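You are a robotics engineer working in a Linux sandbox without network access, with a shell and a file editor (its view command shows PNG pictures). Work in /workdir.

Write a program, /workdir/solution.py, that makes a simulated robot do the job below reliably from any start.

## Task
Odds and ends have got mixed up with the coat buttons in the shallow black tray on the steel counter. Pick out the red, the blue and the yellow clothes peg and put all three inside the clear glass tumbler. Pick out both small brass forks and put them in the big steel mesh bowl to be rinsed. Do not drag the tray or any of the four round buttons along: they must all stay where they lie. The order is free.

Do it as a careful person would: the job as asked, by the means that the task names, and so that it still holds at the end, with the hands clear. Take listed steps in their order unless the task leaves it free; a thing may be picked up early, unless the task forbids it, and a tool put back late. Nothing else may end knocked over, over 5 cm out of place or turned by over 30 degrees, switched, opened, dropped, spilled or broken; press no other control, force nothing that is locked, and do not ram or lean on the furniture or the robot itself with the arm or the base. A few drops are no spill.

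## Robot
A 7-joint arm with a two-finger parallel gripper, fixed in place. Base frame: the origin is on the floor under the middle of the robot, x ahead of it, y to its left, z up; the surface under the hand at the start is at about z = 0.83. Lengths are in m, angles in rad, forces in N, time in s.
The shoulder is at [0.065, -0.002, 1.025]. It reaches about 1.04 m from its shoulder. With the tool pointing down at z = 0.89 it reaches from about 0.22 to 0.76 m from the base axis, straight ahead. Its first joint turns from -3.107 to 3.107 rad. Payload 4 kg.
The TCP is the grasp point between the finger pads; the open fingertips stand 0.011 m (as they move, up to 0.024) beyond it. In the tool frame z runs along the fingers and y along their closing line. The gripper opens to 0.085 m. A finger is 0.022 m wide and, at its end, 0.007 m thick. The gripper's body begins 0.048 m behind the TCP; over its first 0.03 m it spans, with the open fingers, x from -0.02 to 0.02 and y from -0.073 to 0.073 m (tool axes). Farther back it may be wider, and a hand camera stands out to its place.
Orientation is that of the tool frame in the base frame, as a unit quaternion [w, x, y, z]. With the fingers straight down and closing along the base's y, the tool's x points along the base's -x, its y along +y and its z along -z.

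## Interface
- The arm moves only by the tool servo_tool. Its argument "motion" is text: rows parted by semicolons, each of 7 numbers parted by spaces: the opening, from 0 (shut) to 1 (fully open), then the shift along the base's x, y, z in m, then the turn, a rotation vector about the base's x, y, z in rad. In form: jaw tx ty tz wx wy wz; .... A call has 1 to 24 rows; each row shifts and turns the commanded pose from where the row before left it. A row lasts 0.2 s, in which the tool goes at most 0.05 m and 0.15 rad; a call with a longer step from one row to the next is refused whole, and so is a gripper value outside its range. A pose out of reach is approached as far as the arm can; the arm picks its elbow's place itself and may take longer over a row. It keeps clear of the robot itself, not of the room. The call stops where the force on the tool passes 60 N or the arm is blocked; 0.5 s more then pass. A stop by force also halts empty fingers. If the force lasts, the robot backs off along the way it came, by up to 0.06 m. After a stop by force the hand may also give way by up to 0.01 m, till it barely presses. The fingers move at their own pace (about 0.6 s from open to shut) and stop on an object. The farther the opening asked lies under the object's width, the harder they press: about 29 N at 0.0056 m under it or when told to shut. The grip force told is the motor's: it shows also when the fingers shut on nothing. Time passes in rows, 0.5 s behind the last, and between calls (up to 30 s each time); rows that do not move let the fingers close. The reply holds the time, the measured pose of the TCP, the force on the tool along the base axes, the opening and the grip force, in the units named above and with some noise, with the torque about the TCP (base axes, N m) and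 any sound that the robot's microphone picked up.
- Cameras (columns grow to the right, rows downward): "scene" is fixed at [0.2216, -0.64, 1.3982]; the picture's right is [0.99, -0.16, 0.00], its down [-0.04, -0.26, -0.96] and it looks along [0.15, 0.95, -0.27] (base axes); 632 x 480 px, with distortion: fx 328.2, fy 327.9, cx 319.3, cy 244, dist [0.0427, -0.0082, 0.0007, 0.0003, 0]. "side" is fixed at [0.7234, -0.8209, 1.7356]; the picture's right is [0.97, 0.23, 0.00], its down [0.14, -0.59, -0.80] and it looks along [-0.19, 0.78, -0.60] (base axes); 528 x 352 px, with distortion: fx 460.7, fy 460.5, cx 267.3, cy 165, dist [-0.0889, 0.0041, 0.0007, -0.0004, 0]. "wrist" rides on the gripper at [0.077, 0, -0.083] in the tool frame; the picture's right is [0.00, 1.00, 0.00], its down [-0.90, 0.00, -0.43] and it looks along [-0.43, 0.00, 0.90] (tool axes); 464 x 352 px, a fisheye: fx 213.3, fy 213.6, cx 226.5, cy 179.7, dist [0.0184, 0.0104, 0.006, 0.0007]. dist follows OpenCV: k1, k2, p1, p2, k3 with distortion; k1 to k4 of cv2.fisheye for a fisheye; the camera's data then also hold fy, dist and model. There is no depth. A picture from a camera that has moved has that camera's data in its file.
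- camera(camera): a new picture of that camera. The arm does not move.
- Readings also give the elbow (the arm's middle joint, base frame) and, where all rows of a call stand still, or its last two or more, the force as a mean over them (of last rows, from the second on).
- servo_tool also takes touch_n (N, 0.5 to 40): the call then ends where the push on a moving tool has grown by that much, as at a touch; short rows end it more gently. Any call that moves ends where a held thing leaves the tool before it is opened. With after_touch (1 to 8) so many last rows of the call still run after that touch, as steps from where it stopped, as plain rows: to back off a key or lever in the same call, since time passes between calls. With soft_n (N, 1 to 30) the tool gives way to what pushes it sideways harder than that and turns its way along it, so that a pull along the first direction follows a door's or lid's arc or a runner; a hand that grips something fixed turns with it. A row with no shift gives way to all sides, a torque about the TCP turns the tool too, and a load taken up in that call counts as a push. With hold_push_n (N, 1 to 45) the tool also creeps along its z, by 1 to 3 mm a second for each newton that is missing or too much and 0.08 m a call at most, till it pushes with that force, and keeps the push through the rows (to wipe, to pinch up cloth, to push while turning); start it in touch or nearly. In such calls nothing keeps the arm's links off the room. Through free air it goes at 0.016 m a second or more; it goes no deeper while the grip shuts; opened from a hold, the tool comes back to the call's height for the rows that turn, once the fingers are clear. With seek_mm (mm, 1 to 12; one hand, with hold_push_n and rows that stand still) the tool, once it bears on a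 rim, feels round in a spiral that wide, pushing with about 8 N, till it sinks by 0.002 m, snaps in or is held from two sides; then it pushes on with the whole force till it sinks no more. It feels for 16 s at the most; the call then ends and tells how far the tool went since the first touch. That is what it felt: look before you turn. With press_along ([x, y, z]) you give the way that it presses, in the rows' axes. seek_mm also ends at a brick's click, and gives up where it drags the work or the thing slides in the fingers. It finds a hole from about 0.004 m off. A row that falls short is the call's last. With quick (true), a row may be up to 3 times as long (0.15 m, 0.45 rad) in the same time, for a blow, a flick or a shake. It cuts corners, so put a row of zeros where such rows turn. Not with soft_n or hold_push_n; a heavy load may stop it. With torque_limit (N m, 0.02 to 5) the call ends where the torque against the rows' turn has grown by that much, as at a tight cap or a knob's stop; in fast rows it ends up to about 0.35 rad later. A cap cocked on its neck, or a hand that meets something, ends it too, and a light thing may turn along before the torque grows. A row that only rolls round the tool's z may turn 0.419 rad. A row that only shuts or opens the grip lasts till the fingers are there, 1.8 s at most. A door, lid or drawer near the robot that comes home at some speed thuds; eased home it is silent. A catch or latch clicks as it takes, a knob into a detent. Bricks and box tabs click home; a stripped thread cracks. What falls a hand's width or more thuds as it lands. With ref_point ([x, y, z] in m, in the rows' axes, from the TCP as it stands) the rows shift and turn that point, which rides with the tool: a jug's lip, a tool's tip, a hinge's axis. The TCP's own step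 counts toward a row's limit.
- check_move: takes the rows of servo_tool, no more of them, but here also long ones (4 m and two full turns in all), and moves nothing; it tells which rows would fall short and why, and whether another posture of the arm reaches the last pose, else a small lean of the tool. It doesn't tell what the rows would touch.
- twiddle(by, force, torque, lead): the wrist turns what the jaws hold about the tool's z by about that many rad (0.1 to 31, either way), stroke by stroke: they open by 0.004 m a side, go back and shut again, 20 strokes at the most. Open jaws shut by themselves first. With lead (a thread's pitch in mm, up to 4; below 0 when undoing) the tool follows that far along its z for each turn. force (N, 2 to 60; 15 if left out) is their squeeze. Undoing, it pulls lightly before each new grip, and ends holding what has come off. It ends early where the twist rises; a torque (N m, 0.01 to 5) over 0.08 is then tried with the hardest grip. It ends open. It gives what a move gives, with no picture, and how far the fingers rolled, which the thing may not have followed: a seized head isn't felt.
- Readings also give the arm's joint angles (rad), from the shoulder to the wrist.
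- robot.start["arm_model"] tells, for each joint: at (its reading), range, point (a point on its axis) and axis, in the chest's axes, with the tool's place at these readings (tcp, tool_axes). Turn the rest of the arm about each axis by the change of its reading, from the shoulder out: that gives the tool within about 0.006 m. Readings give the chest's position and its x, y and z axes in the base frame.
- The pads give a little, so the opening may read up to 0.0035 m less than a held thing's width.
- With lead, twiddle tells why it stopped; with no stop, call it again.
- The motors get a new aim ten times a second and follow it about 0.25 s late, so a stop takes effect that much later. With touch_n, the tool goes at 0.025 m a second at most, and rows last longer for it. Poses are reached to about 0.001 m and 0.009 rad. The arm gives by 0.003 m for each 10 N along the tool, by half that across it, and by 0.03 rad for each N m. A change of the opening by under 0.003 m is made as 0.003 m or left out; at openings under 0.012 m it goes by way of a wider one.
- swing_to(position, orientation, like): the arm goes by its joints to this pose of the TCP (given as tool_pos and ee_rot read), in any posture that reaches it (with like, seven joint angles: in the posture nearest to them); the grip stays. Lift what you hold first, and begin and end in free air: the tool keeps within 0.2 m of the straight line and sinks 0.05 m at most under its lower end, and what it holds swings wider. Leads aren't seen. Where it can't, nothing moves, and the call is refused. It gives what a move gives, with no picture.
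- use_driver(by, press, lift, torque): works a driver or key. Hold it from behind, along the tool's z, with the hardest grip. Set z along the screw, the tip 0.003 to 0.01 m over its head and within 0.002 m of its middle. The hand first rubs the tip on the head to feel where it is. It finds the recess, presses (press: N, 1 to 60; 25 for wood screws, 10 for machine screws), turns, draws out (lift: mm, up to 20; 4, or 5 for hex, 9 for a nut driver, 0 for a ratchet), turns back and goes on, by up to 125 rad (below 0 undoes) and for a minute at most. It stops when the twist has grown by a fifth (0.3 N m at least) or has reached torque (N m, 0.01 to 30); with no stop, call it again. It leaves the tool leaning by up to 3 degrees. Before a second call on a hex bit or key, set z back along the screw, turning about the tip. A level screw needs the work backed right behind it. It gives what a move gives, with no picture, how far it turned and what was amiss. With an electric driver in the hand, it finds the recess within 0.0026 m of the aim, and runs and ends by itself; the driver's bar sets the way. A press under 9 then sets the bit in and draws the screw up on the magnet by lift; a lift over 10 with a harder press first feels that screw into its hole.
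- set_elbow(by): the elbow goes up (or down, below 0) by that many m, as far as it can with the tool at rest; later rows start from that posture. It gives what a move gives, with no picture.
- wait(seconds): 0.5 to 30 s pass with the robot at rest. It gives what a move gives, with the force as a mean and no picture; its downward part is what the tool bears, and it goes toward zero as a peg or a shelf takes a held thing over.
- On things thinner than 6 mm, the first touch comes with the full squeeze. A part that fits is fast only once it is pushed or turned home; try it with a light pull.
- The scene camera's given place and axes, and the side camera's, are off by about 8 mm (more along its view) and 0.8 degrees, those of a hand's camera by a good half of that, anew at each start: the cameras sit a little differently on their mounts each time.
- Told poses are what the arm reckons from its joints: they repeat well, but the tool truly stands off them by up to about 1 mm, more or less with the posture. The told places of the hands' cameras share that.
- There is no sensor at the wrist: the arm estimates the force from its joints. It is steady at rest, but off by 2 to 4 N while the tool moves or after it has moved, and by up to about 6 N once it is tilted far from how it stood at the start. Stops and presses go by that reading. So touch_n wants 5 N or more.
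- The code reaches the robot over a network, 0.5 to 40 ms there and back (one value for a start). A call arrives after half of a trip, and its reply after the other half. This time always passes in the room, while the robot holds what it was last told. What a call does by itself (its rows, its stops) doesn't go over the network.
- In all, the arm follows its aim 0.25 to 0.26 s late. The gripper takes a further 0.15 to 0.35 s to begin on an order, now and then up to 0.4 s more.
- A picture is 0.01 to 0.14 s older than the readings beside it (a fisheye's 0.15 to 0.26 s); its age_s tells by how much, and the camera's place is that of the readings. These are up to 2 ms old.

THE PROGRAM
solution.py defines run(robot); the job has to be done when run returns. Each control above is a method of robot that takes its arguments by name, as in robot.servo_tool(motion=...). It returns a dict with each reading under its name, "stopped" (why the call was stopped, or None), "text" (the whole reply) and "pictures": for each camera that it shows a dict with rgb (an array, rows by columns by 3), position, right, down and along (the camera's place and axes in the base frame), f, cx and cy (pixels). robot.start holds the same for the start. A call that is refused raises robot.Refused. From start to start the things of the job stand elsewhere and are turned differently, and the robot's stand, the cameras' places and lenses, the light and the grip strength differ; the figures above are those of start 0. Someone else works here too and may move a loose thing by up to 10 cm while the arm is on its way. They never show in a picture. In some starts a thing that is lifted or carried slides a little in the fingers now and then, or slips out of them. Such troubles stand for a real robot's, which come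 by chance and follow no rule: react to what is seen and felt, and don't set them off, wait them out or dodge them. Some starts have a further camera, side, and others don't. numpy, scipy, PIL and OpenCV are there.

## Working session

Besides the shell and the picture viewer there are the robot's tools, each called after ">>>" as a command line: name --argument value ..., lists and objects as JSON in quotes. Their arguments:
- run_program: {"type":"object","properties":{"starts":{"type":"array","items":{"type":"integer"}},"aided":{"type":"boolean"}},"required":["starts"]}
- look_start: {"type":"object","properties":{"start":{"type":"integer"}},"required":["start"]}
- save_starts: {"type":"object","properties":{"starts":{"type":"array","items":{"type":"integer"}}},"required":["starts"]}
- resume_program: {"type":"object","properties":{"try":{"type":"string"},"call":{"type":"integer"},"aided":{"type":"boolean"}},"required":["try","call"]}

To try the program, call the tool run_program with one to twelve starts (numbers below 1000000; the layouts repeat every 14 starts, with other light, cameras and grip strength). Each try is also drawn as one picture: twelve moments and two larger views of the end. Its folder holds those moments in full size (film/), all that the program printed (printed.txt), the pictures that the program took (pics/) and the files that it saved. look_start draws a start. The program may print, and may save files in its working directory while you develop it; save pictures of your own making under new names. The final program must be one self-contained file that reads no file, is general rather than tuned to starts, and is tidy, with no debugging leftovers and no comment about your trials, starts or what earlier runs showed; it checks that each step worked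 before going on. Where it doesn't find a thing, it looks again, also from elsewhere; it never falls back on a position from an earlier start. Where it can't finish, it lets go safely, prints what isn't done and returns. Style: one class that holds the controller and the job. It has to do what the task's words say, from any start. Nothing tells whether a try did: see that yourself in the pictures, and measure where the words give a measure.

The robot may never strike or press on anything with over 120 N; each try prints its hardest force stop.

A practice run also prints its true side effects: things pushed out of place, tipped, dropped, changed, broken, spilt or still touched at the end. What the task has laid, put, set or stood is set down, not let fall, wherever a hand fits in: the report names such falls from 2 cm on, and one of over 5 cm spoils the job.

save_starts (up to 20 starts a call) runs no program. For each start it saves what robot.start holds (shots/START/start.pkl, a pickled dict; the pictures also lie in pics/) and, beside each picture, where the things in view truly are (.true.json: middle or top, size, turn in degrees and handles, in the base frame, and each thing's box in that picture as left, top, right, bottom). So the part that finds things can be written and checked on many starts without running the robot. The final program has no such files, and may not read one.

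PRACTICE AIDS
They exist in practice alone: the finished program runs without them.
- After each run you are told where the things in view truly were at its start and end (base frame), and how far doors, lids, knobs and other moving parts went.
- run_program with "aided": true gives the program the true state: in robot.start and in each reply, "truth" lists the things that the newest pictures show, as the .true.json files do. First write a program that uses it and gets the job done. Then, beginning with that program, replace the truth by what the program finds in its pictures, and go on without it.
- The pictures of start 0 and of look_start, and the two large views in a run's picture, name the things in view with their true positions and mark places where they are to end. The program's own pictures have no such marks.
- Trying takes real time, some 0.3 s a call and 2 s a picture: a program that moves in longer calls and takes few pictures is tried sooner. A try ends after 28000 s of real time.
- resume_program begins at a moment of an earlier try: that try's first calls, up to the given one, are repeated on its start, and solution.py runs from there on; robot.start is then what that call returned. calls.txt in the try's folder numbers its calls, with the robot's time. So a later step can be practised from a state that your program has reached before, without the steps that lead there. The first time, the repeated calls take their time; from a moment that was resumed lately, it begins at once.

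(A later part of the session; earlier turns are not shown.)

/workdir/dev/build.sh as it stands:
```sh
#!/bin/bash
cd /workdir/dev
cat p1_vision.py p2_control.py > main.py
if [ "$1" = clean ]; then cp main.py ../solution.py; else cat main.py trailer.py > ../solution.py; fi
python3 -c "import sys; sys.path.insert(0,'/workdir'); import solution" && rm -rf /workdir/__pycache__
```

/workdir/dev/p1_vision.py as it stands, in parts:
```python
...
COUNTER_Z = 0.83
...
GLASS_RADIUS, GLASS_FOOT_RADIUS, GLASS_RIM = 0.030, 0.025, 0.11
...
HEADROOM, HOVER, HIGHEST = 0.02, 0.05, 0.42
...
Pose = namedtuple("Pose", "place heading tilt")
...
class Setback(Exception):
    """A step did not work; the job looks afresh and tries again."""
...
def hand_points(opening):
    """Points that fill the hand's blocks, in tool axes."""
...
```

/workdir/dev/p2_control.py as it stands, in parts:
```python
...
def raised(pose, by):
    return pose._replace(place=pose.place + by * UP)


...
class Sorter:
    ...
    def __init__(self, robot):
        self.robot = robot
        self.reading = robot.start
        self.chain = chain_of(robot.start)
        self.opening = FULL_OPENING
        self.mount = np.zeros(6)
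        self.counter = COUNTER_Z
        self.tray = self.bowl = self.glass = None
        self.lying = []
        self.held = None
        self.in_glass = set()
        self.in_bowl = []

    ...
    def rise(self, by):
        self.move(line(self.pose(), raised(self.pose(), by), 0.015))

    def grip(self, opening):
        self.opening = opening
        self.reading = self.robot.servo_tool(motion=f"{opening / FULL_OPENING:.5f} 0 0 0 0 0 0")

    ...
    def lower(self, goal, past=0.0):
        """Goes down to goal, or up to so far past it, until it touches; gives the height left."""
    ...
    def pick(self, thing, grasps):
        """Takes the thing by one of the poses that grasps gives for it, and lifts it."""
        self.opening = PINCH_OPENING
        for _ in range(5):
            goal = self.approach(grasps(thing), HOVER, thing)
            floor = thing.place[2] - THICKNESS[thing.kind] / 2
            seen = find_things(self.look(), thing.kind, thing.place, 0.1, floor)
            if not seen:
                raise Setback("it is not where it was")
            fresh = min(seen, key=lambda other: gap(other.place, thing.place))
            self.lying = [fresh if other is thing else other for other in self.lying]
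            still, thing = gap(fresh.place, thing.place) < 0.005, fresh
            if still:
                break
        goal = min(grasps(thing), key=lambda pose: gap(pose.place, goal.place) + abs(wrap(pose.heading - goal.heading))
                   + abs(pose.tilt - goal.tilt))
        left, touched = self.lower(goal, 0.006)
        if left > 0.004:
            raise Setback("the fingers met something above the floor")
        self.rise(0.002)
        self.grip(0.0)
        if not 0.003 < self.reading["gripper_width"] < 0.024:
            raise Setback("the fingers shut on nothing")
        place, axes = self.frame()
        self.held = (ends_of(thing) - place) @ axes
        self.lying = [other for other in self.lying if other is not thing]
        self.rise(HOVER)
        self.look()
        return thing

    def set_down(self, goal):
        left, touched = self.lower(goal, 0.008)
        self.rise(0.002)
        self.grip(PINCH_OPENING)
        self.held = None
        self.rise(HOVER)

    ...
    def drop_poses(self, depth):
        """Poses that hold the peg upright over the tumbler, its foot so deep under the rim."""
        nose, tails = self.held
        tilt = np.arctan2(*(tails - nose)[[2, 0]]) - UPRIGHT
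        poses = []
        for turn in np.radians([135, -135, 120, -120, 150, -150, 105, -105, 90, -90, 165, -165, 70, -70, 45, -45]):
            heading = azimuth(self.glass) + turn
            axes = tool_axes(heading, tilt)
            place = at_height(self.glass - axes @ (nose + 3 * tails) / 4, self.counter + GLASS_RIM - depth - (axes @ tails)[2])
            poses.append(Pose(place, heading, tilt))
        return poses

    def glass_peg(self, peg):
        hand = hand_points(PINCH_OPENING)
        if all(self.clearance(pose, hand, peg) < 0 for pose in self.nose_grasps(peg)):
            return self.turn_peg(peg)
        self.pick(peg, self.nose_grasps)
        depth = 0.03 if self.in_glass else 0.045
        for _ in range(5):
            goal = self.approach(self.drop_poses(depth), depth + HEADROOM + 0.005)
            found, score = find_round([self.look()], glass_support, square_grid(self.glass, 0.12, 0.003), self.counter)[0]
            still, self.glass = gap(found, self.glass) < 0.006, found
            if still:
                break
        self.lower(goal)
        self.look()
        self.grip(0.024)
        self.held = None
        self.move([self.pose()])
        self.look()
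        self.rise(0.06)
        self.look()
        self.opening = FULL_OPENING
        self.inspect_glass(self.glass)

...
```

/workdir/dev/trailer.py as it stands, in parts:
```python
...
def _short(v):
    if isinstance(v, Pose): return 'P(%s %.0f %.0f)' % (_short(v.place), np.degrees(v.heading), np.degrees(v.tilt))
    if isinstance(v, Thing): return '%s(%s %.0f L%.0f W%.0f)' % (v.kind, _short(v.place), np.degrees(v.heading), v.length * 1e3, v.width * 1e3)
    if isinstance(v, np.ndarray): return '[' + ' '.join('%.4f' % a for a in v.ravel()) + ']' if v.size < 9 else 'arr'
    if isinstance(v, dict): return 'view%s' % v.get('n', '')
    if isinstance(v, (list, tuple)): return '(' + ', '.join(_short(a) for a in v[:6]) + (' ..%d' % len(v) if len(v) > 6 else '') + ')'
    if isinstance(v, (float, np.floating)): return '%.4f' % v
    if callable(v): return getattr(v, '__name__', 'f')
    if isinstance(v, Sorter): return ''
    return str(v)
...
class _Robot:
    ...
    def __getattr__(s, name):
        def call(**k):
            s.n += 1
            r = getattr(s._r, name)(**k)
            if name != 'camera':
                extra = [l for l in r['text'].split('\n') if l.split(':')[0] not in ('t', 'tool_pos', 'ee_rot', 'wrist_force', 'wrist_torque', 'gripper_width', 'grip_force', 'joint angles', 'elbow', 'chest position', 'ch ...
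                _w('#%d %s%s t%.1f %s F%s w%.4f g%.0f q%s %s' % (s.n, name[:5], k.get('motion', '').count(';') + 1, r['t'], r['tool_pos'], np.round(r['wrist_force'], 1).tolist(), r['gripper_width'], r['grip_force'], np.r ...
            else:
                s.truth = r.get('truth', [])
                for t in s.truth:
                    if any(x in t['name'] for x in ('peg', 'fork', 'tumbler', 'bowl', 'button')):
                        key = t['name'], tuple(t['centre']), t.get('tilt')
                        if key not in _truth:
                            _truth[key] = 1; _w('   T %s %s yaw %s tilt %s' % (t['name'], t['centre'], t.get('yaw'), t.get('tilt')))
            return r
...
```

```bash
cd /workdir && cut -c1-230 runs/008_start14/debug.txt | head -150
```

```text
> survey 
  > find_tray 
    tray_candidates  -> ([0.5850 0.1100 0.8340], [0.0450 0.6600 0.8340], [0.7000 0.4900 0.8340])
    > swing_over  [0.5850 0.1100 0.8340]
      #1 swing1 t9.1 [0.5019, 0.0946, 1.1622] F[0.4, 0.3, -0.5] w0.0851 g0 q[0.3, 0.0, 0.1, 1.6, 0.0, 1.1, -0.0] 
      #2 servo2 t10.0 [0.5019, 0.0946, 1.1621] F[0.6, 0.3, -0.8] w0.0851 g0 q[0.3, 0.0, 0.1, 1.6, 0.0, 1.1, -0.0] 
       T red clothes peg [0.494, 0.077, 0.839] yaw -45.0 tilt 0
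       T glass tumbler [0.749, -0.06, 0.885] yaw -44.0 tilt 0
       T blue clothes peg [0.567, 0.013, 0.839] yaw 45.0 tilt 0
       T yellow clothes peg [0.613, 0.193, 0.839] yaw 45.0 tilt 0
       T brass fruit fork [0.672, 0.141, 0.836] yaw -15.0 tilt 0
       T mesh rinsing bowl [0.364, 0.293, 0.893] yaw -45.0 tilt 0
       T brass fruit fork [0.583, 0.11, 0.836] yaw -45.0 tilt 0
       T grey coat button [0.506, 0.025, 0.837] yaw -45.0 tilt 0
       T white coat button [0.523, 0.12, 0.837] yaw -45.0 tilt 0
       T brown coat button [0.643, 0.099, 0.837] yaw -45.0 tilt 0
       T green coat button [0.668, 0.194, 0.837] yaw -45.0 tilt 0
       T red clothes peg one arm [0.502, 0.086, 0.839] yaw None tilt None
       T blue clothes peg one arm [0.557, 0.021, 0.839] yaw None tilt None
    #3 look
    tray_candidates  -> ([0.6000 0.1200 0.8340], [0.6550 -0.3550 0.8340])
    fit_tray  -> (tray([0.5842 0.1198 0.8300] 45 L320 W240), 0.4256)
  < view3
  > approach  (P([0.5318 0.0671 1.0521] 45 25), P([0.5243 0.0784 1.0521] 22 25), P([0.5432 0.0596 1.0521] 68 25), P([0.5217 0.0918 1.0521] -1 25), P([0.5566 0.0571 1.0521] 91 25), P([0.5514 0.0867 1.0470] 45 40) ..30)
    #4 servo7 t12.5 [0.5313, 0.0664, 1.052] F[1.0, 0.2, -0.5] w0.0851 g0 q[-0.1, 0.2, -0.1, 1.7, -0.4, 1.0, 1.0] mean force: [1.14, 0.13, -0.41]
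  < P([0.5318 0.0671 1.0521] 45 25)
     T yellow clothes peg one arm [0.603, 0.201, 0.839] yaw None tilt None
  #5 look
  > approach  (P([0.5712 0.1260 0.9997] -24 6), P([0.5868 0.1482 0.9997] -47 6), P([0.5655 0.0995 0.9997] -1 6), P([0.6098 0.1626 0.9997] -69 6), P([0.5706 0.0728 0.9997] 22 6), P([0.5936 0.1162 0.9856] -24 20) ..30)
    #6 servo14 t16.0 [0.5718, 0.1268, 0.9995] F[0.3, 0.3, -0.9] w0.0851 g0 q[0.4, 0.5, 0.2, 1.4, -0.0, 1.2, -0.6] mean force: [0.27, 0.11, -0.61]
  < P([0.5712 0.1260 0.9997] -24 6)
  #7 look
  > approach  (P([0.5365 0.0451 0.9668] 65 45), P([0.5376 0.0443 0.9668] 42 45), P([0.5351 0.0455 0.9668] 88 45), P([0.5384 0.0430 0.9668] 19 45), P([0.5337 0.0452 0.9668] 111 45), P([0.5482 0.0704 0.9713] 65 59) ..30)
    #8 servo22 t21.0 [0.5351, 0.0459, 0.9668] F[1.5, -2.0, 0.6] w0.0851 g0 q[-0.9, 0.6, -0.8, 1.9, -0.5, 0.8, 1.7] mean force: [1.64, -1.9, 0.37]
  < P([0.5365 0.0451 0.9668] 65 45)
  #9 look
  > approach  (P([0.5580 0.1024 1.0252] 105 10), P([0.5335 0.1008 1.0252] 82 10), P([0.5800 0.1135 1.0252] 128 10), P([0.5103 0.1088 1.0252] 59 10), P([0.5959 0.1322 1.0252] 151 10), P([0.5513 0.1269 1.0128] 105 24) ..30)
    #10 servo15 t24.6 [0.5582, 0.1019, 1.0254] F[-0.3, 0.1, -0.1] w0.0851 g0 q[-0.2, 0.6, -0.6, 1.2, 0.2, 1.4, 1.5] mean force: [-0.81, -0.17, -0.35]
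  < P([0.5580 0.1024 1.0252] 105 10)
  #11 look
  calibrate  -> ([0.0010 -0.0005 -0.0076 -0.0077 0.0045 0.0050], 0.8315)
  fit_tray  -> (tray([0.5842 0.1130 0.8315] 46 L320 W240), 0.3831)
  > approach  (P([0.3606 0.1988 1.0737] 46 25), P([0.3529 0.2102 1.0737] 23 25), P([0.3722 0.1913 1.0737] 69 25), P([0.3501 0.2237 1.0737] -0 25), P([0.3858 0.1889 1.0737] 92 25), P([0.3800 0.2186 1.0685] 46 39) ..30)
    #12 servo13 t29.5 [0.3603, 0.1989, 1.0732] F[1.2, -1.4, -0.6] w0.0851 g0 q[-0.4, -0.2, -0.6, 2.0, -0.4, 0.9, 0.7] mean force: [1.03, -1.28, -0.69]
  < P([0.3606 0.1988 1.0737] 46 25)
  #13 look
  > approach  (P([0.6613 -0.0944 1.0737] 46 25), P([0.6536 -0.0830 1.0737] 23 25), P([0.6729 -0.1019 1.0737] 69 25), P([0.6509 -0.0695 1.0737] -0 25), P([0.6865 -0.1043 1.0737] 92 25), P([0.6807 -0.0746 1.0685] 46 39) ..30)
    #14 servo17 t33.5 [0.6619, -0.0952, 1.0735] F[0.8, -0.4, -1.3] w0.0851 g0 q[-0.5, 0.6, -0.4, 1.0, -0.2, 1.3, 1.1] mean force: [0.66, -0.74, -0.96]
  < P([0.6613 -0.0944 1.0737] 46 25)
     T orange serving fork [0.933, -0.014, 1.138] yaw -45.0 tilt 0
  #15 look
  > find_bowl  (view3, view5, view7, view9, view11, view13 ..7)
    find_round bowl_support -> (([0.3627 0.2925 0.8315], 0.4718), ([0.6887 0.0185 0.8315], 0.1216), ([0.7107 0.0340 0.8315], 0.1175))
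  > find_glass  (view3, view5, view7, view9, view11, view13 ..7)
    find_round glass_support -> (([0.7442 -0.0610 0.8315], 0.1522), ([0.9742 -0.1180 0.8315], 0.0881), ([0.9212 -0.2000 0.8315], 0.0836), ([0.8127 -0.1325 0.8315], 0.0777))
    > inspect_glass  [0.7442 -0.0610 0.8315]
      > approach  (P([0.7108 -0.0703 1.0037] 15 25), P([0.7098 -0.0565 1.0037] -7 25), P([0.7170 -0.0826 1.0037] 38 25), P([0.7143 -0.0435 1.0037] -30 25), P([0.7276 -0.0914 1.0037] 61 25), P([0.7375 -0.0629 0.9985] 15 39) ..30)
        #16 servo7 t38.4 [0.7105, -0.0698, 1.0434] F[0.9, -0.8, -0.5] w0.0851 g0 q[-0.3, 0.6, -0.2, 1.2, -0.1, 1.0, 0.5] mean force: [1.1, -0.73, -0.31]
      < P([0.7108 -0.0703 1.0437] 15 25)
      #17 look
      find_round glass_support -> (([0.7477 -0.0605 0.8315], 0.5237))
      pegs_within view17 -> set()
    < True
> inspect_tray 
  > approach  (P([0.5391 0.0667 1.0437] 46 25), P([0.5313 0.0781 1.0437] 23 25), P([0.5507 0.0592 1.0437] 69 25), P([0.5286 0.0916 1.0437] -0 25), P([0.5643 0.0568 1.0437] 92 25), P([0.5584 0.0865 1.0385] 46 39) ..30)
    #18 servo10 t41.1 [0.5396, 0.0661, 1.0435] F[0.8, -0.6, -0.9] w0.0851 g0 q[-0.4, 0.3, -0.4, 1.7, -0.3, 0.9, 0.9] mean force: [0.74, -0.64, -0.95]
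  < P([0.5391 0.0667 1.0437] 46 25)
  #19 look
  find_things view19 brass -> (brass([0.5824 0.1082 0.8375] -45 L119 W12), brass([0.6702 0.1394 0.8375] -15 L119 W12))
  find_things view19 blue -> (blue([0.5620 0.0170 0.8410] 45 L70 W26))
  find_things view19 yellow -> (yellow([0.6074 0.1956 0.8410] 44 L72 W26))
  find_things view19 red -> (red([0.4976 0.0807 0.8410] -46 L70 W25))
> bowl_fork  brass([0.5824 0.1082 0.8375] -45 L119 W12)
  > pick  brass([0.5824 0.1082 0.8375] -45 L119 W12) upright_grasps
    > approach  (P([0.5824 0.1082 0.8605] -45 0), P([0.5824 0.1082 0.8605] 135 0), P([0.5754 0.1153 0.8605] -45 0), P([0.5754 0.1153 0.8605] 135 0), P([0.5895 0.1011 0.8605] -45 0), P([0.5895 0.1011 0.8605] 135 0) ..10) 0.0500 bra
      #20 servo18 t45.7 [0.5834, 0.1083, 0.9106] F[-0.4, -0.1, -0.7] w0.0278 g0 q[0.2, 0.6, 0.1, 1.4, -0.0, 1.1, -1.0] mean force: [-0.19, -0.08, -0.56]
    < P([0.5824 0.1082 0.8605] -45 0)
    #21 look
    find_things view21 brass -> (brass([0.5825 0.1089 0.8375] -45 L119 W11))
    > lower  P([0.5825 0.1089 0.8605] -45 0) 0.0060
      #22 servo15 t50.5 [0.5815, 0.1084, 0.8579] F[-0.3, 0.1, 1.6] w0.0278 g0 q[0.2, 0.7, 0.1, 1.5, -0.0, 1.0, -1.0] stopped in row 15: the force on the tool changed by as much as was asked; the commanded pose now lies on the row'
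    < (-0.0026, stopped in row 15: the force on the tool changed by as much as was asked; the commanded pose now lies on the row's line, as far along as the tool got)
    #23 servo2 t51.4 [0.5818, 0.1084, 0.8602] F[0.0, -0.6, -0.4] w0.0278 g0 q[0.2, 0.7, 0.1, 1.5, -0.0, 1.0, -1.0] 
    #24 servo1 t52.5 [0.5817, 0.1084, 0.8603] F[-0.2, -0.6, -0.2] w0.0100 g32 q[0.2, 0.7, 0.1, 1.5, -0.0, 1.0, -1.0] mean force: [-0.02, -0.5, -0.29]
    #25 servo5 t54.0 [0.5815, 0.1085, 0.9099] F[0.1, 0.8, -3.0] w0.0100 g32 q[0.2, 0.6, 0.1, 1.4, -0.0, 1.1, -1.0] 
       T brass fruit fork [0.582, 0.109, 0.886] yaw -45.0 tilt 0
    #26 look
  < brass([0.5825 0.1089 0.8375] -45 L119 W11)
  > approach  (P([0.3734 0.3172 0.8615] -45 0), P([0.3380 0.2820 0.8615] -45 0), P([0.3841 0.3278 0.8615] -45 0), P([0.3273 0.2714 0.8615] -45 0), P([0.3557 0.2996 0.8615] -45 0), P([0.3603 0.3193 0.8615] -17 0) ..35) 0.1460
    #27 servo17 t58.0 [0.3732, 0.3174, 1.0076] F[0.2, -0.2, -1.5] w0.0100 g32 q[0.8, 0.4, -0.0, 1.5, 0.0, 1.2, -1.6] mean force: [0.06, 0.09, -1.22]
  < P([0.3734 0.3172 0.8615] -45 0)
     T brass fruit fork [0.374, 0.318, 0.983] yaw -45.0 tilt 0
  #28 look
  > set_down  P([0.3734 0.3172 0.8615] -45 0)
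    > lower  P([0.3734 0.3172 0.8615] -45 0) 0.0080
      #29 servo21 t66.1 [0.3742, 0.3174, 0.8612] F[-0.5, 0.4, -0.1] w0.0100 g32 q[0.8, 0.5, -0.0, 1.8, 0.0, 0.8, -1.6] stopped in row 17: the force on the tool changed by as much as was asked; the commanded pose now lies on the ro
    < (-0.0003, stopped in row 17: the force on the tool changed by as much as was asked; the commanded pose now lies on the row's line, as far along as the tool got)
    #30 servo2 t67.0 [0.374, 0.3173, 0.8636] F[-0.5, 0.6, -2.2] w0.0100 g32 q[0.8, 0.5, -0.0, 1.8, 0.0, 0.8, -1.6] 
    #31 servo1 t68.1 [0.3739, 0.3173, 0.8636] F[-0.4, 0.5, -2.0] w0.0285 g0 q[0.8, 0.5, -0.0, 1.8, 0.0, 0.8, -1.6] mean force: [-0.42, 0.71, -2.11]
    #32 servo5 t69.6 [0.3738, 0.3172, 0.9139] F[0.9, -0.2, -2.0] w0.0285 g0 q[0.8, 0.5, -0.0, 1.7, 0.0, 1.0, -1.6] 
  > inspect_bowl 
    > approach  (P([0.3385 0.2676 1.0237] 46 25), P([0.3308 0.2790 1.0237] 23 25), P([0.3501 0.2602 1.0237] 69 25), P([0.3280 0.2926 1.0237] -0 25), P([0.3637 0.2578 1.0237] 92 25), P([0.3579 0.2875 1.0185] 46 39) ..30)
      #33 servo18 t73.8 [0.3386, 0.2681, 1.0238] F[1.0, -0.1, -1.2] w0.0851 g0 q[0.6, -0.1, -0.1, 2.1, -0.0, 0.7, 0.1] mean force: [0.8, -0.02, -1.57]
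    < P([0.3385 0.2676 1.0237] 46 25)
       T brass fruit fork [0.374, 0.317, 0.837] yaw -45.0 tilt 0
    #34 look
    find_round bowl_support -> (([0.3617 0.2910 0.8315], 0.5451))
    find_things view34 brass -> (brass([0.3729 0.3165 0.8385] -45 L114 W10))
> inspect_tray 
  > approach  (P([0.5391 0.0667 1.0437] 46 25), P([0.5313 0.0781 1.0437] 23 25), P([0.5507 0.0592 1.0437] 69 25), P([0.5286 0.0916 1.0437] -0 25), P([0.5643 0.0568 1.0437] 92 25), P([0.5584 0.0865 1.0385] 46 39) ..30)
    #35 servo12 t76.9 [0.5381, 0.0668, 1.0428] F[1.0, 0.3, 0.9] w0.0851 g0 q[0.2, 0.2, 0.4, 1.7, -0.5, 1.0, 1.2] mean force: [1.0, 0.11, 0.71]
  < P([0.5391 0.0667 1.0437] 46 25)
  #36 look
  find_things view36 brass -> (brass([0.6700 0.1403 0.8375] -15 L119 W12))
  find_things view36 blue -> (blue([0.5621 0.0176 0.8410] 45 L70 W26))
  find_things view36 yellow -> (yellow([0.6070 0.1963 0.8410] 45 L71 W26))
  find_things view36 red -> (red([0.4981 0.0813 0.8410] -46 L70 W25))
> bowl_fork  brass([0.6700 0.1403 0.8375] -15 L119 W12)
  > pick  brass([0.6700 0.1403 0.8375] -15 L119 W12) upright_grasps
    > approach  (P([0.6700 0.1403 0.8605] -15 0), P([0.6700 0.1403 0.8605] 165 0), P([0.6603 0.1429 0.8605] -15 0), P([0.6603 0.1429 0.8605] 165 0), P([0.6796 0.1377 0.8605] -15 0), P([0.6796 0.1377 0.8605] 165 0) ..10) 0.0500 bra
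      #37 servo14 t80.6 [0.6699, 0.1402, 0.911] F[-0.4, -0.4, -0.5] w0.0289 g0 q[0.5, 0.9, 0.6, 1.0, -0.5, 1.4, -0.2] mean force: [-0.61, -0.24, 0.05]
    < P([0.6700 0.1403 0.8605] -15 0)
    #38 look
    find_things view38 brass -> (brass([0.6703 0.1411 0.8375] -15 L120 W10))
    > lower  P([0.6703 0.1411 0.8605] -15 0) 0.0060
      #39 servo15 t85.4 [0.6711, 0.1416, 0.8577] F[-1.1, 0.9, 5.1] w0.0289 g1 q[0.5, 1.0, 0.6, 1.0, -0.5, 1.3, -0.2] 
    < (-0.0028, None)
    #40 servo2 t86.3 [0.671, 0.1412, 0.8578] F[0.2, 1.7, 2.7] w0.0289 g0 q[0.5, 1.0, 0.6, 1.0, -0.5, 1.3, -0.2] 
    #41 servo1 t87.4 [0.671, 0.1416, 0.8586] F[0.0, 0.9, 3.5] w0.0100 g32 q[0.5, 1.0, 0.6, 1.0, -0.5, 1.3, -0.2] mean force: [0.15, 1.22, 3.37]
    #42 servo5 t88.9 [0.6714, 0.141, 0.9067] F[0.1, 0.3, -0.9] w0.0100 g32 q[0.5, 0.9, 0.6, 1.0, -0.5, 1.4, -0.2] 
       T brass fruit fork [0.672, 0.141, 0.884] yaw -15.0 tilt 0
    #43 look
  < brass([0.6703 0.1411 0.8375] -15 L120 W10)
  > approach  (P([0.3585 0.3177 0.8615] -15 0), P([0.3457 0.2694 0.8615] -15 0), P([0.3623 0.3322 0.8615] -15 0), P([0.3419 0.2549 0.8615] -15 0), P([0.3521 0.2936 0.8615] -15 0), P([0.3461 0.3129 0.8615] 14 0) ..35) 0.1460
    #44 servo19 t93.3 [0.3457, 0.2691, 1.0082] F[0.8, -0.5, -0.7] w0.0100 g32 q[1.2, 0.3, 0.6, 1.7, -0.2, 1.2, -0.8] mean force: [0.86, -0.41, -0.74]
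  < P([0.3457 0.2694 0.8615] -15 0)
     T brass fruit fork [0.346, 0.269, 0.986] yaw -15.0 tilt 0
  #45 look
  > set_down  P([0.3457 0.2694 0.8615] -15 0)
    > lower  P([0.3457 0.2694 0.8615] -15 0) 0.0080
      #46 servo21 t101.5 [0.3459, 0.2694, 0.8596] F[0.4, 0.9, 1.2] w0.0100 g32 q[1.2, 0.5, 0.5, 2.0, -0.4, 0.8, -0.7] stopped in row 18: the force on the tool changed by as much as was asked; the commanded pose now lies on the row
    < (-0.0019, stopped in row 18: the force on the tool changed by as much as was asked; the commanded pose now lies on the row's line, as far along as the tool got)
    #47 servo2 t102.4 [0.346, 0.2695, 0.8615] F[0.4, 0.2, -0.9] w0.0100 g32 q[1.2, 0.5, 0.5, 2.0, -0.3, 0.8, -0.7] 
    #48 servo1 t103.5 [0.346, 0.2695, 0.8615] F[0.4, 0.1, -0.8] w0.0281 g0 q[1.2, 0.5, 0.5, 2.0, -0.3, 0.8, -0.7] mean force: [0.51, 0.27, -0.88]
    #49 servo5 t105.0 [0.3458, 0.2694, 0.9113] F[0.1, 0.7, -2.7] w0.0281 g0 q[1.2, 0.4, 0.6, 1.9, -0.3, 0.9, -0.7] 
  > inspect_bowl 
    > approach  (P([0.3375 0.2661 1.0237] 46 25), P([0.3298 0.2775 1.0237] 23 25), P([0.3491 0.2587 1.0237] 69 25), P([0.3270 0.2911 1.0237] -0 25), P([0.3627 0.2563 1.0237] 92 25), P([0.3569 0.2860 1.0185] 46 39) ..30)
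      #50 servo14 t108.3 [0.3374, 0.266, 1.024] F[0.6, -0.2, -3.0] w0.0851 g0 q[1.3, -0.1, 0.5, 2.1, 0.1, 0.7, -0.0] mean force: [0.62, -0.28, -2.92]
    < P([0.3375 0.2661 1.0237] 46 25)
       T brass fruit fork [0.347, 0.27, 0.837] yaw -15.0 tilt 0
```

```bash
cd /workdir && cut -c1-200 runs/008_start14/debug.txt | sed -n 150,215p
```

```text
       T brass fruit fork [0.347, 0.27, 0.837] yaw -15.0 tilt 0
    #51 look
    find_round bowl_support -> (([0.3607 0.2895 0.8315], 0.5604))
    find_things view51 brass -> (brass([0.3449 0.2695 0.8385] -15 L113 W8), brass([0.3735 0.3162 0.8385] -45 L116 W10))
> inspect_tray 
  > approach  (P([0.5391 0.0667 1.0437] 46 25), P([0.5313 0.0781 1.0437] 23 25), P([0.5507 0.0592 1.0437] 69 25), P([0.5286 0.0916 1.0437] -0 25), P([0.5643 0.0568 1.0437] 92 25), P([0.5584 0.0865 1.0
    #52 servo12 t111.5 [0.5397, 0.0672, 1.0441] F[-0.3, 1.4, -1.6] w0.0851 g0 q[0.7, 0.3, 1.0, 1.7, -0.7, 1.1, 1.4] mean force: [-0.16, 1.33, -1.67]
  < P([0.5391 0.0667 1.0437] 46 25)
  #53 look
  find_things view53 brass -> ()
  find_things view53 blue -> (blue([0.5620 0.0174 0.8410] 45 L70 W26))
  find_things view53 yellow -> (yellow([0.6072 0.1960 0.8410] 45 L72 W26))
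  find_things view53 red -> (red([0.4979 0.0812 0.8410] -46 L70 W25))
> glass_peg  blue([0.5620 0.0174 0.8410] 45 L70 W26)
  > pick  blue([0.5620 0.0174 0.8410] 45 L70 W26) nose_grasps
    > approach  (P([0.5382 -0.0059 0.8603] 45 50), P([0.5407 -0.0035 0.8617] 45 42), P([0.5432 -0.0010 0.8625] 45 34)) 0.0500 blue([0.5620 0.0174 0.8410] 45 L70 W26)
      #54 servo8 t114.1 [0.5378, -0.0066, 0.9103] F[1.4, -0.8, -0.2] w0.0278 g0 q[-0.3, 0.5, 0.3, 2.2, -1.5, 1.0, 2.5] mean force: [1.51, -0.73, -0.25]
    < P([0.5382 -0.0059 0.8603] 45 50)
    #55 look
    find_things view55 blue -> (blue([0.5630 0.0174 0.8410] 45 L74 W25))
    > lower  P([0.5394 -0.0061 0.8603] 45 50) 0.0060
      #56 servo15 t118.7 [0.5395, -0.006, 0.858] F[0.5, -1.6, 2.1] w0.0278 g0 q[-0.3, 0.7, 0.3, 2.2, -1.6, 1.0, 2.7] stopped in row 15: the force on the tool changed by as much as was asked; the comma
    < (-0.0023, stopped in row 15: the force on the tool changed by as much as was asked; the commanded pose now lies on the row's line, as far along as the tool got)
    #57 servo2 t119.6 [0.5397, -0.0061, 0.8602] F[0.7, -1.8, 0.4] w0.0278 g0 q[-0.3, 0.7, 0.3, 2.2, -1.6, 1.0, 2.7] 
    #58 servo1 t120.8 [0.5397, -0.006, 0.8601] F[0.6, -1.6, 0.5] w0.0141 g32 q[-0.3, 0.7, 0.3, 2.2, -1.6, 1.0, 2.7] mean force: [0.55, -1.76, 0.43]
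    #59 servo5 t122.4 [0.5395, -0.0062, 0.9104] F[1.0, -2.0, -1.0] w0.0141 g32 q[-0.3, 0.5, 0.3, 2.2, -1.5, 1.0, 2.5] 
       T blue clothes peg [0.567, 0.013, 0.89] yaw 46.0 tilt 0
       T blue clothes peg one arm [0.557, 0.02, 0.89] yaw None tilt None
    #60 look
  < blue([0.5630 0.0174 0.8410] 45 L74 W25)
  > approach  (P([0.7392 -0.0499 0.9679] 130 -34), P([0.7371 -0.0691 0.9679] -140 -34), P([0.7422 -0.0480 0.9679] 115 -34), P([0.7397 -0.0715 0.9679] -125 -34), P([0.7367 -0.0525 0.9679] 145 -34), P([
  ! approach: Setback('no clear way within reach')
! glass_peg: Setback('no clear way within reach')
   T blue clothes peg one arm [0.557, 0.021, 0.89] yaw None tilt None
#61 look
#62 servo1 t123.7 [0.5395, -0.006, 0.9103] F[0.7, -2.0, -0.9] w0.0285 g0 q[-0.3, 0.5, 0.3, 2.2, -1.5, 1.0, 2.5] mean force: [0.8, -2.06, -0.82]
#63 servo5 t125.2 [0.5397, -0.0061, 0.9608] F[1.8, -0.4, -1.1] w0.0285 g0 q[-0.3, 0.4, 0.3, 2.1, -1.4, 1.0, 2.3] 
> inspect_tray 
  > approach  (P([0.5391 0.0667 1.0437] 46 25), P([0.5313 0.0781 1.0437] 23 25), P([0.5507 0.0592 1.0437] 69 25), P([0.5286 0.0916 1.0437] -0 25), P([0.5643 0.0568 1.0437] 92 25), P([0.5584 0.0865 1.0
    #64 servo6 t127.2 [0.5392, 0.0669, 1.043] F[0.6, -2.0, -1.8] w0.0851 g0 q[0.6, 0.3, 0.9, 1.7, -0.7, 1.1, 1.3] mean force: [0.55, -2.01, -1.68]
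  < P([0.5391 0.0667 1.0437] 46 25)
     T blue clothes peg [0.565, 0.016, 0.839] yaw 41.0 tilt 0
     T blue clothes peg one arm [0.556, 0.024, 0.839] yaw None tilt None
  #65 look
  find_things view65 brass -> ()
  find_things view65 blue -> (blue([0.5598 0.0201 0.8410] 41 L70 W25))
  find_things view65 yellow -> (yellow([0.6067 0.1959 0.8410] 45 L72 W26))
  find_things view65 red -> (red([0.4980 0.0806 0.8410] -47 L70 W24))
> glass_peg  blue([0.5598 0.0201 0.8410] 41 L70 W25)
  > pick  blue([0.5598 0.0201 0.8410] 41 L70 W25) nose_grasps
    > approach  (P([0.5347 -0.0017 0.8603] 41 50), P([0.5373 0.0005 0.8617] 41 42), P([0.5400 0.0029 0.8625] 41 34)) 0.0500 blue([0.5598 0.0201 0.8410] 41 L70 W25)
      #66 servo7 t129.9 [0.5346, -0.0016, 0.9103] F[0.7, -0.4, 0.4] w0.0281 g0 q[-0.3, 0.5, 0.3, 2.2, -1.5, 0.9, 2.5] mean force: [0.85, -0.31, 0.38]
    < P([0.5347 -0.0017 0.8603] 41 50)
    #67 look
    find_things view67 blue -> (blue([0.5622 0.0205 0.8410] 41 L74 W25))
    > lower  P([0.5372 -0.0016 0.8603] 41 50) 0.0060
      #68 servo15 t134.6 [0.5371, -0.0022, 0.8579] F[1.1, -1.4, 1.3] w0.0281 g0 q[-0.3, 0.7, 0.3, 2.2, -1.7, 1.0, 2.8] stopped in row 15: the force on the tool changed by as much as was asked; the com
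    < (-0.0024, stopped in row 15: the force on the tool changed by as much as was asked; the commanded pose now lies on the row's line, as far along as the tool got)
    #69 servo2 t135.5 [0.537, -0.0022, 0.8601] F[1.5, -1.3, -0.8] w0.0281 g0 q[-0.3, 0.7, 0.3, 2.2, -1.7, 1.0, 2.8] 
    #70 servo1 t136.8 [0.537, -0.0022, 0.8601] F[1.5, -1.5, -1.0] w0.0141 g32 q[-0.3, 0.7, 0.3, 2.2, -1.7, 1.0, 2.8] mean force: [1.49, -1.31, -0.86]
    #71 servo5 t138.3 [0.5373, -0.0017, 0.9103] F[0.0, -1.4, -1.1] w0.0141 g31 q[-0.3, 0.5, 0.3, 2.2, -1.6, 0.9, 2.6] 
       T blue clothes peg [0.566, 0.016, 0.89] yaw 43.0 tilt 0
       T blue clothes peg one arm [0.557, 0.024, 0.89] yaw None tilt None
    #72 look
  < blue([0.5622 0.0205 0.8410] 41 L74 W25)
  > approach  (P([0.7394 -0.0499 0.9691] 130 -34), P([0.7371 -0.0689 0.9691] -140 -34), P([0.7424 -0.0481 0.9691] 115 -34), P([0.7397 -0.0713 0.9691] -125 -34), P([0.7369 -0.0524 0.9691] 145 -34), P([
```

View /workdir/runs/008_start14/film.png

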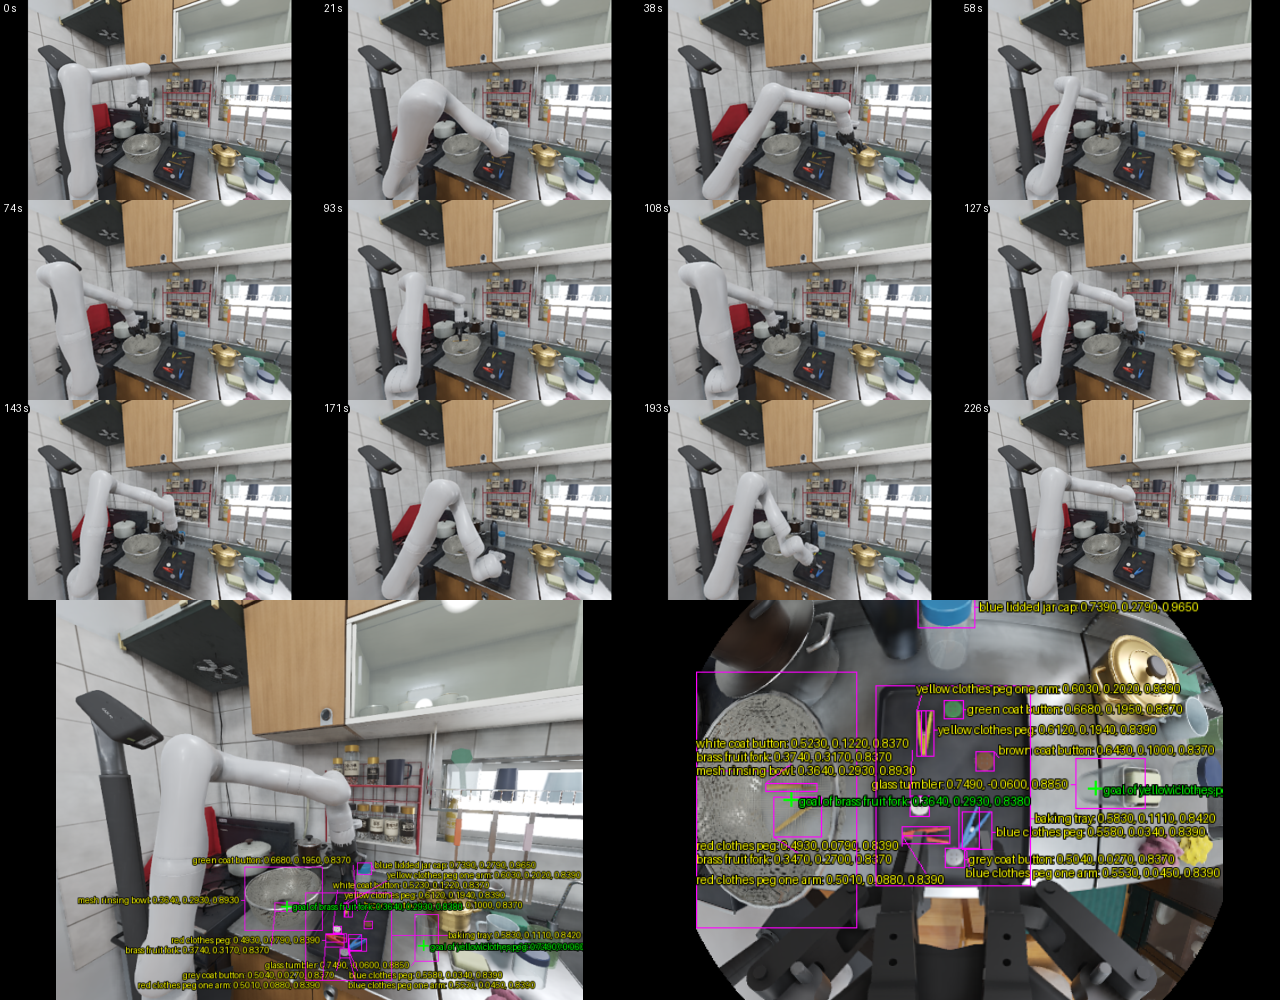

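```bash
cd /workdir && grep -n "T grey\|T white" runs/008_start14/debug.txt; cd dev && python3 - <<'EOF'
s=open('p2_control.py').read()
s=s.replace('''        left, touched = self.lower(goal, 0.006)
        if left > 0.004:
            raise Setback("the fingers met something above the floor")
        self.rise(0.002)
        self.grip(0.0)''','''        if goal.tilt:
            left, touched = self.lower(raised(goal, self.felt + 0.001))
        else:
            left, touched = self.lower(goal, 0.01)
            self.rise(0.0015)
            self.felt = left + 0.0015
        if left > 0.004:
            raise Setback("the fingers met something above the floor")
        self.grip(0.0)''')
s=s.replace("        self.counter = COUNTER_Z\n","        self.counter = COUNTER_Z\n        self.felt = 0.0\n")
s=s.replace("left, touched = self.lower(goal, 0.008)\n        self.rise(0.002)","left, touched = self.lower(goal, 0.01)\n        self.rise(0.0015)")
s=s.replace('''            poses.append(Pose(place, heading, tilt))
''','''            tip = place[2] + (hand_points(0.0) @ axes[2])[:192].min()
            poses.append(raised(Pose(place, heading, tilt), max(0, self.counter + GLASS_RIM + 0.004 - tip)))
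''')
s=s.replace("depth = 0.03 if self.in_glass else 0.045","depth = 0.035 if self.in_glass else 0.05")
s=s.replace("depth + HEADROOM + 0.005)","0.065)")
open('p2_control.py','w').write(s)
t=open('trailer.py').read()
t=t.replace("for a in v[:6]) + (' ..%d' % len(v) if len(v) > 6 else '')","for a in v[:(1 if isinstance(v[0] if v else 0, Pose) else 4)]) + (' ..%d' % len(v) if len(v) > 4 else '')")
t=t.replace("""' '.join(extra)[:160]""","""' '.join(e.replace('the force on the tool changed by as much as was asked', 'TOUCH').split('; the commanded')[0] for e in extra if not e.startswith('mean force'))[:200]""")
t=t.replace("if any(x in t['name'] for x in ('peg', 'fork', 'tumbler', 'bowl', 'button')):","if any(x in t['name'] for x in ('peg', 'fruit fork', 'tumbler', 'bowl', 'button')) and 'one arm' not in t['name']:")
open('trailer.py','w').write(t)
EOF
./build.sh
```

```text
14:       T grey coat button [0.506, 0.025, 0.837] yaw -45.0 tilt 0
15:       T white coat button [0.523, 0.12, 0.837] yaw -45.0 tilt 0
282:       T grey coat button [0.504, 0.027, 0.837] yaw -45.0 tilt 0
283:       T white coat button [0.523, 0.122, 0.837] yaw -45.0 tilt 0
```

>>> run_program --starts '[14,15]' --aided true

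```text
start 14: the program ran to its end; ended at 233 s after 130 calls; force stops 0; side effects: none; picture: runs/009_start14/film.png
truly, at the start (base frame, m): red clothes peg middle [0.494, 0.077, 0.839], turned -45.0 degrees; glass tumbler middle [0.749, -0.06, 0.885], turned -44.0 degrees; blue clothes peg middle [0.567, 0.013, 0.839], turned 45.0 degrees; yellow clothes peg middle [0.613, 0.193, 0.839], turned 45.0 degrees; brass fruit fork middle [0.672, 0.141, 0.836], turned -15.0 degrees; mesh rinsing bowl middle [0.364, 0.293, 0.893], turned -45.0 degrees; brass fruit fork middle [0.583, 0.11, 0.836], turned -45.0 degrees; grey coat button middle [0.506, 0.025, 0.837], turned -45.0 degrees; white coat button middle [0.523, 0.12, 0.837], turned -45.0 degrees; brown coat button middle [0.643, 0.099, 0.837], turned -45.0 degrees; green coat button middle [0.668, 0.194, 0.837], turned -45.0 degrees; red clothes peg one arm middle [0.502, 0.086, 0.839], turned to -0.0 degrees (shut 0.0, open 24.0); small brown pot lid middle [0.53, 0.474, 1.072], turned -45.0 degrees; chilli flakes jar middle [0.668, 0.414, 1.182], turned -65.0 degrees; small brown pot middle [0.53, 0.474, 1.006], turned -45.0 degrees; roasted sesame jar middle [0.714, 0.368, 1.182], turned -57.0 degrees
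truly, at the end (base frame, m): red clothes peg middle [0.494, 0.077, 0.839], turned -45.0 degrees; glass tumbler middle [0.749, -0.06, 0.885], turned -45.0 degrees; blue clothes peg middle [0.749, -0.055, 0.871], turned -114.0 degrees; yellow clothes peg middle [0.613, 0.193, 0.839], turned 45.0 degrees; brass fruit fork middle [0.345, 0.271, 0.837], turned -15.0 degrees; mesh rinsing bowl middle [0.364, 0.293, 0.893], turned -45.0 degrees; brass fruit fork middle [0.374, 0.315, 0.837], turned -45.0 degrees; grey coat button middle [0.506, 0.025, 0.837], turned -45.0 degrees; white coat button middle [0.523, 0.12, 0.837], turned -45.0 degrees; brown coat button middle [0.643, 0.099, 0.837], turned -45.0 degrees; green coat button middle [0.668, 0.194, 0.837], turned -45.0 degrees; sea salt jar middle [0.76, 0.322, 1.182], turned -49.0 degrees; roasted sesame jar middle [0.714, 0.368, 1.182], turned -57.0 degrees; black pepper jar middle [0.806, 0.276, 1.182], turned -41.0 degrees; vacuum flask cap middle [0.7, 0.361, 1.075], turned -45.0 degrees; chilli flakes jar middle [0.668, 0.414, 1.182], turned -65.0 degrees
truly, parts that move: red clothes peg one arm turns from 0 (shut) to 24 (open) degrees: -0 at the start, -0 to -0 on the way, -0 at the end; blue clothes peg one arm turns from 0 (shut) to 24 (open) degrees: -0 at the start, -0 to -0 on the way, -0 at the end; yellow clothes peg one arm turns from 0 (shut) to 24 (open) degrees: -0 at the start, -0 to -0 on the way, -0 at the end
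no clear way within reach
no clear way within reach
no clear way within reach
no clear way within reach
no clear way within reach
no clear way within reach
no clear way within reach
in the tumbler: ['blue'] forks in the bowl: 2

start 15: the program ran to its end; ended at 299 s after 167 calls; force stops 0; side effects: none; picture: runs/009_start15/film.png
truly, at the start (base frame, m): red clothes peg middle [0.494, 0.077, 0.839], turned -45.0 degrees; glass tumbler middle [0.675, -0.13, 0.885], turned 123.0 degrees; blue clothes peg middle [0.567, 0.013, 0.839], turned 45.0 degrees; yellow clothes peg middle [0.613, 0.194, 0.839], turned 45.0 degrees; brass fruit fork middle [0.672, 0.142, 0.836], turned -15.0 degrees; mesh rinsing bowl middle [0.364, 0.294, 0.893], turned -45.0 degrees; brass fruit fork middle [0.583, 0.11, 0.836], turned -45.0 degrees; grey coat button middle [0.506, 0.025, 0.837], turned -45.0 degrees; white coat button middle [0.523, 0.12, 0.837], turned -45.0 degrees; brown coat button middle [0.643, 0.099, 0.837], turned -45.0 degrees; green coat button middle [0.668, 0.195, 0.837], turned -45.0 degrees; red clothes peg one arm middle [0.502, 0.087, 0.839], turned to -0.0 degrees (shut 0.0, open 24.0); blue clothes peg one arm middle [0.557, 0.021, 0.839], turned to -0.0 degrees (shut 0.0, open 24.0)
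truly, at the end (base frame, m): red clothes peg middle [0.564, 0.053, 0.839], turned 46.0 degrees; glass tumbler middle [0.675, -0.13, 0.885], turned 123.0 degrees; blue clothes peg middle [0.685, -0.118, 0.871], turned -16.0 degrees; yellow clothes peg middle [0.673, -0.122, 0.871], turned -99.0 degrees; brass fruit fork middle [0.346, 0.271, 0.837], turned -15.0 degrees; mesh rinsing bowl middle [0.364, 0.294, 0.893], turned -45.0 degrees; brass fruit fork middle [0.374, 0.319, 0.837], turned -45.0 degrees; grey coat button middle [0.505, 0.024, 0.837], turned -45.0 degrees; white coat button middle [0.523, 0.12, 0.837], turned -45.0 degrees; brown coat button middle [0.643, 0.099, 0.837], turned -45.0 degrees; green coat button middle [0.668, 0.195, 0.837], turned -45.0 degrees; red clothes peg one arm middle [0.555, 0.06, 0.839], turned to -0.0 degrees (shut 0.0, open 24.0); baking tray middle [0.583, 0.11, 0.842], turned 45.0 degrees; yellow clothes peg one arm middle [0.661, -0.119, 0.873], turned to -0.0 degrees (shut 0.0, open 24.0); blue clothes peg one arm middle [0.688, -0.13, 0.872], turned to -0.0 degrees (shut 0.0, open 24.0); blue lidded jar middle [0.739, 0.28, 0.89], turned -45.0 degrees
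truly, parts that move: red clothes peg one arm turns from 0 (shut) to 24 (open) degrees: -0 at the start, -0 to -0 on the way, -0 at the end; blue clothes peg one arm turns from 0 (shut) to 24 (open) degrees: -0 at the start, -0 to -0 on the way, -0 at the end; yellow clothes peg one arm turns from 0 (shut) to 24 (open) degrees: -0 at the start, -0 to -0 on the way, -0 at the end
no clear way within reach
no clear way within reach
no clear way within reach
no clear way within reach
no clear way within reach
in the tumbler: ['blue', 'yellow'] forks in the bowl: 2
```

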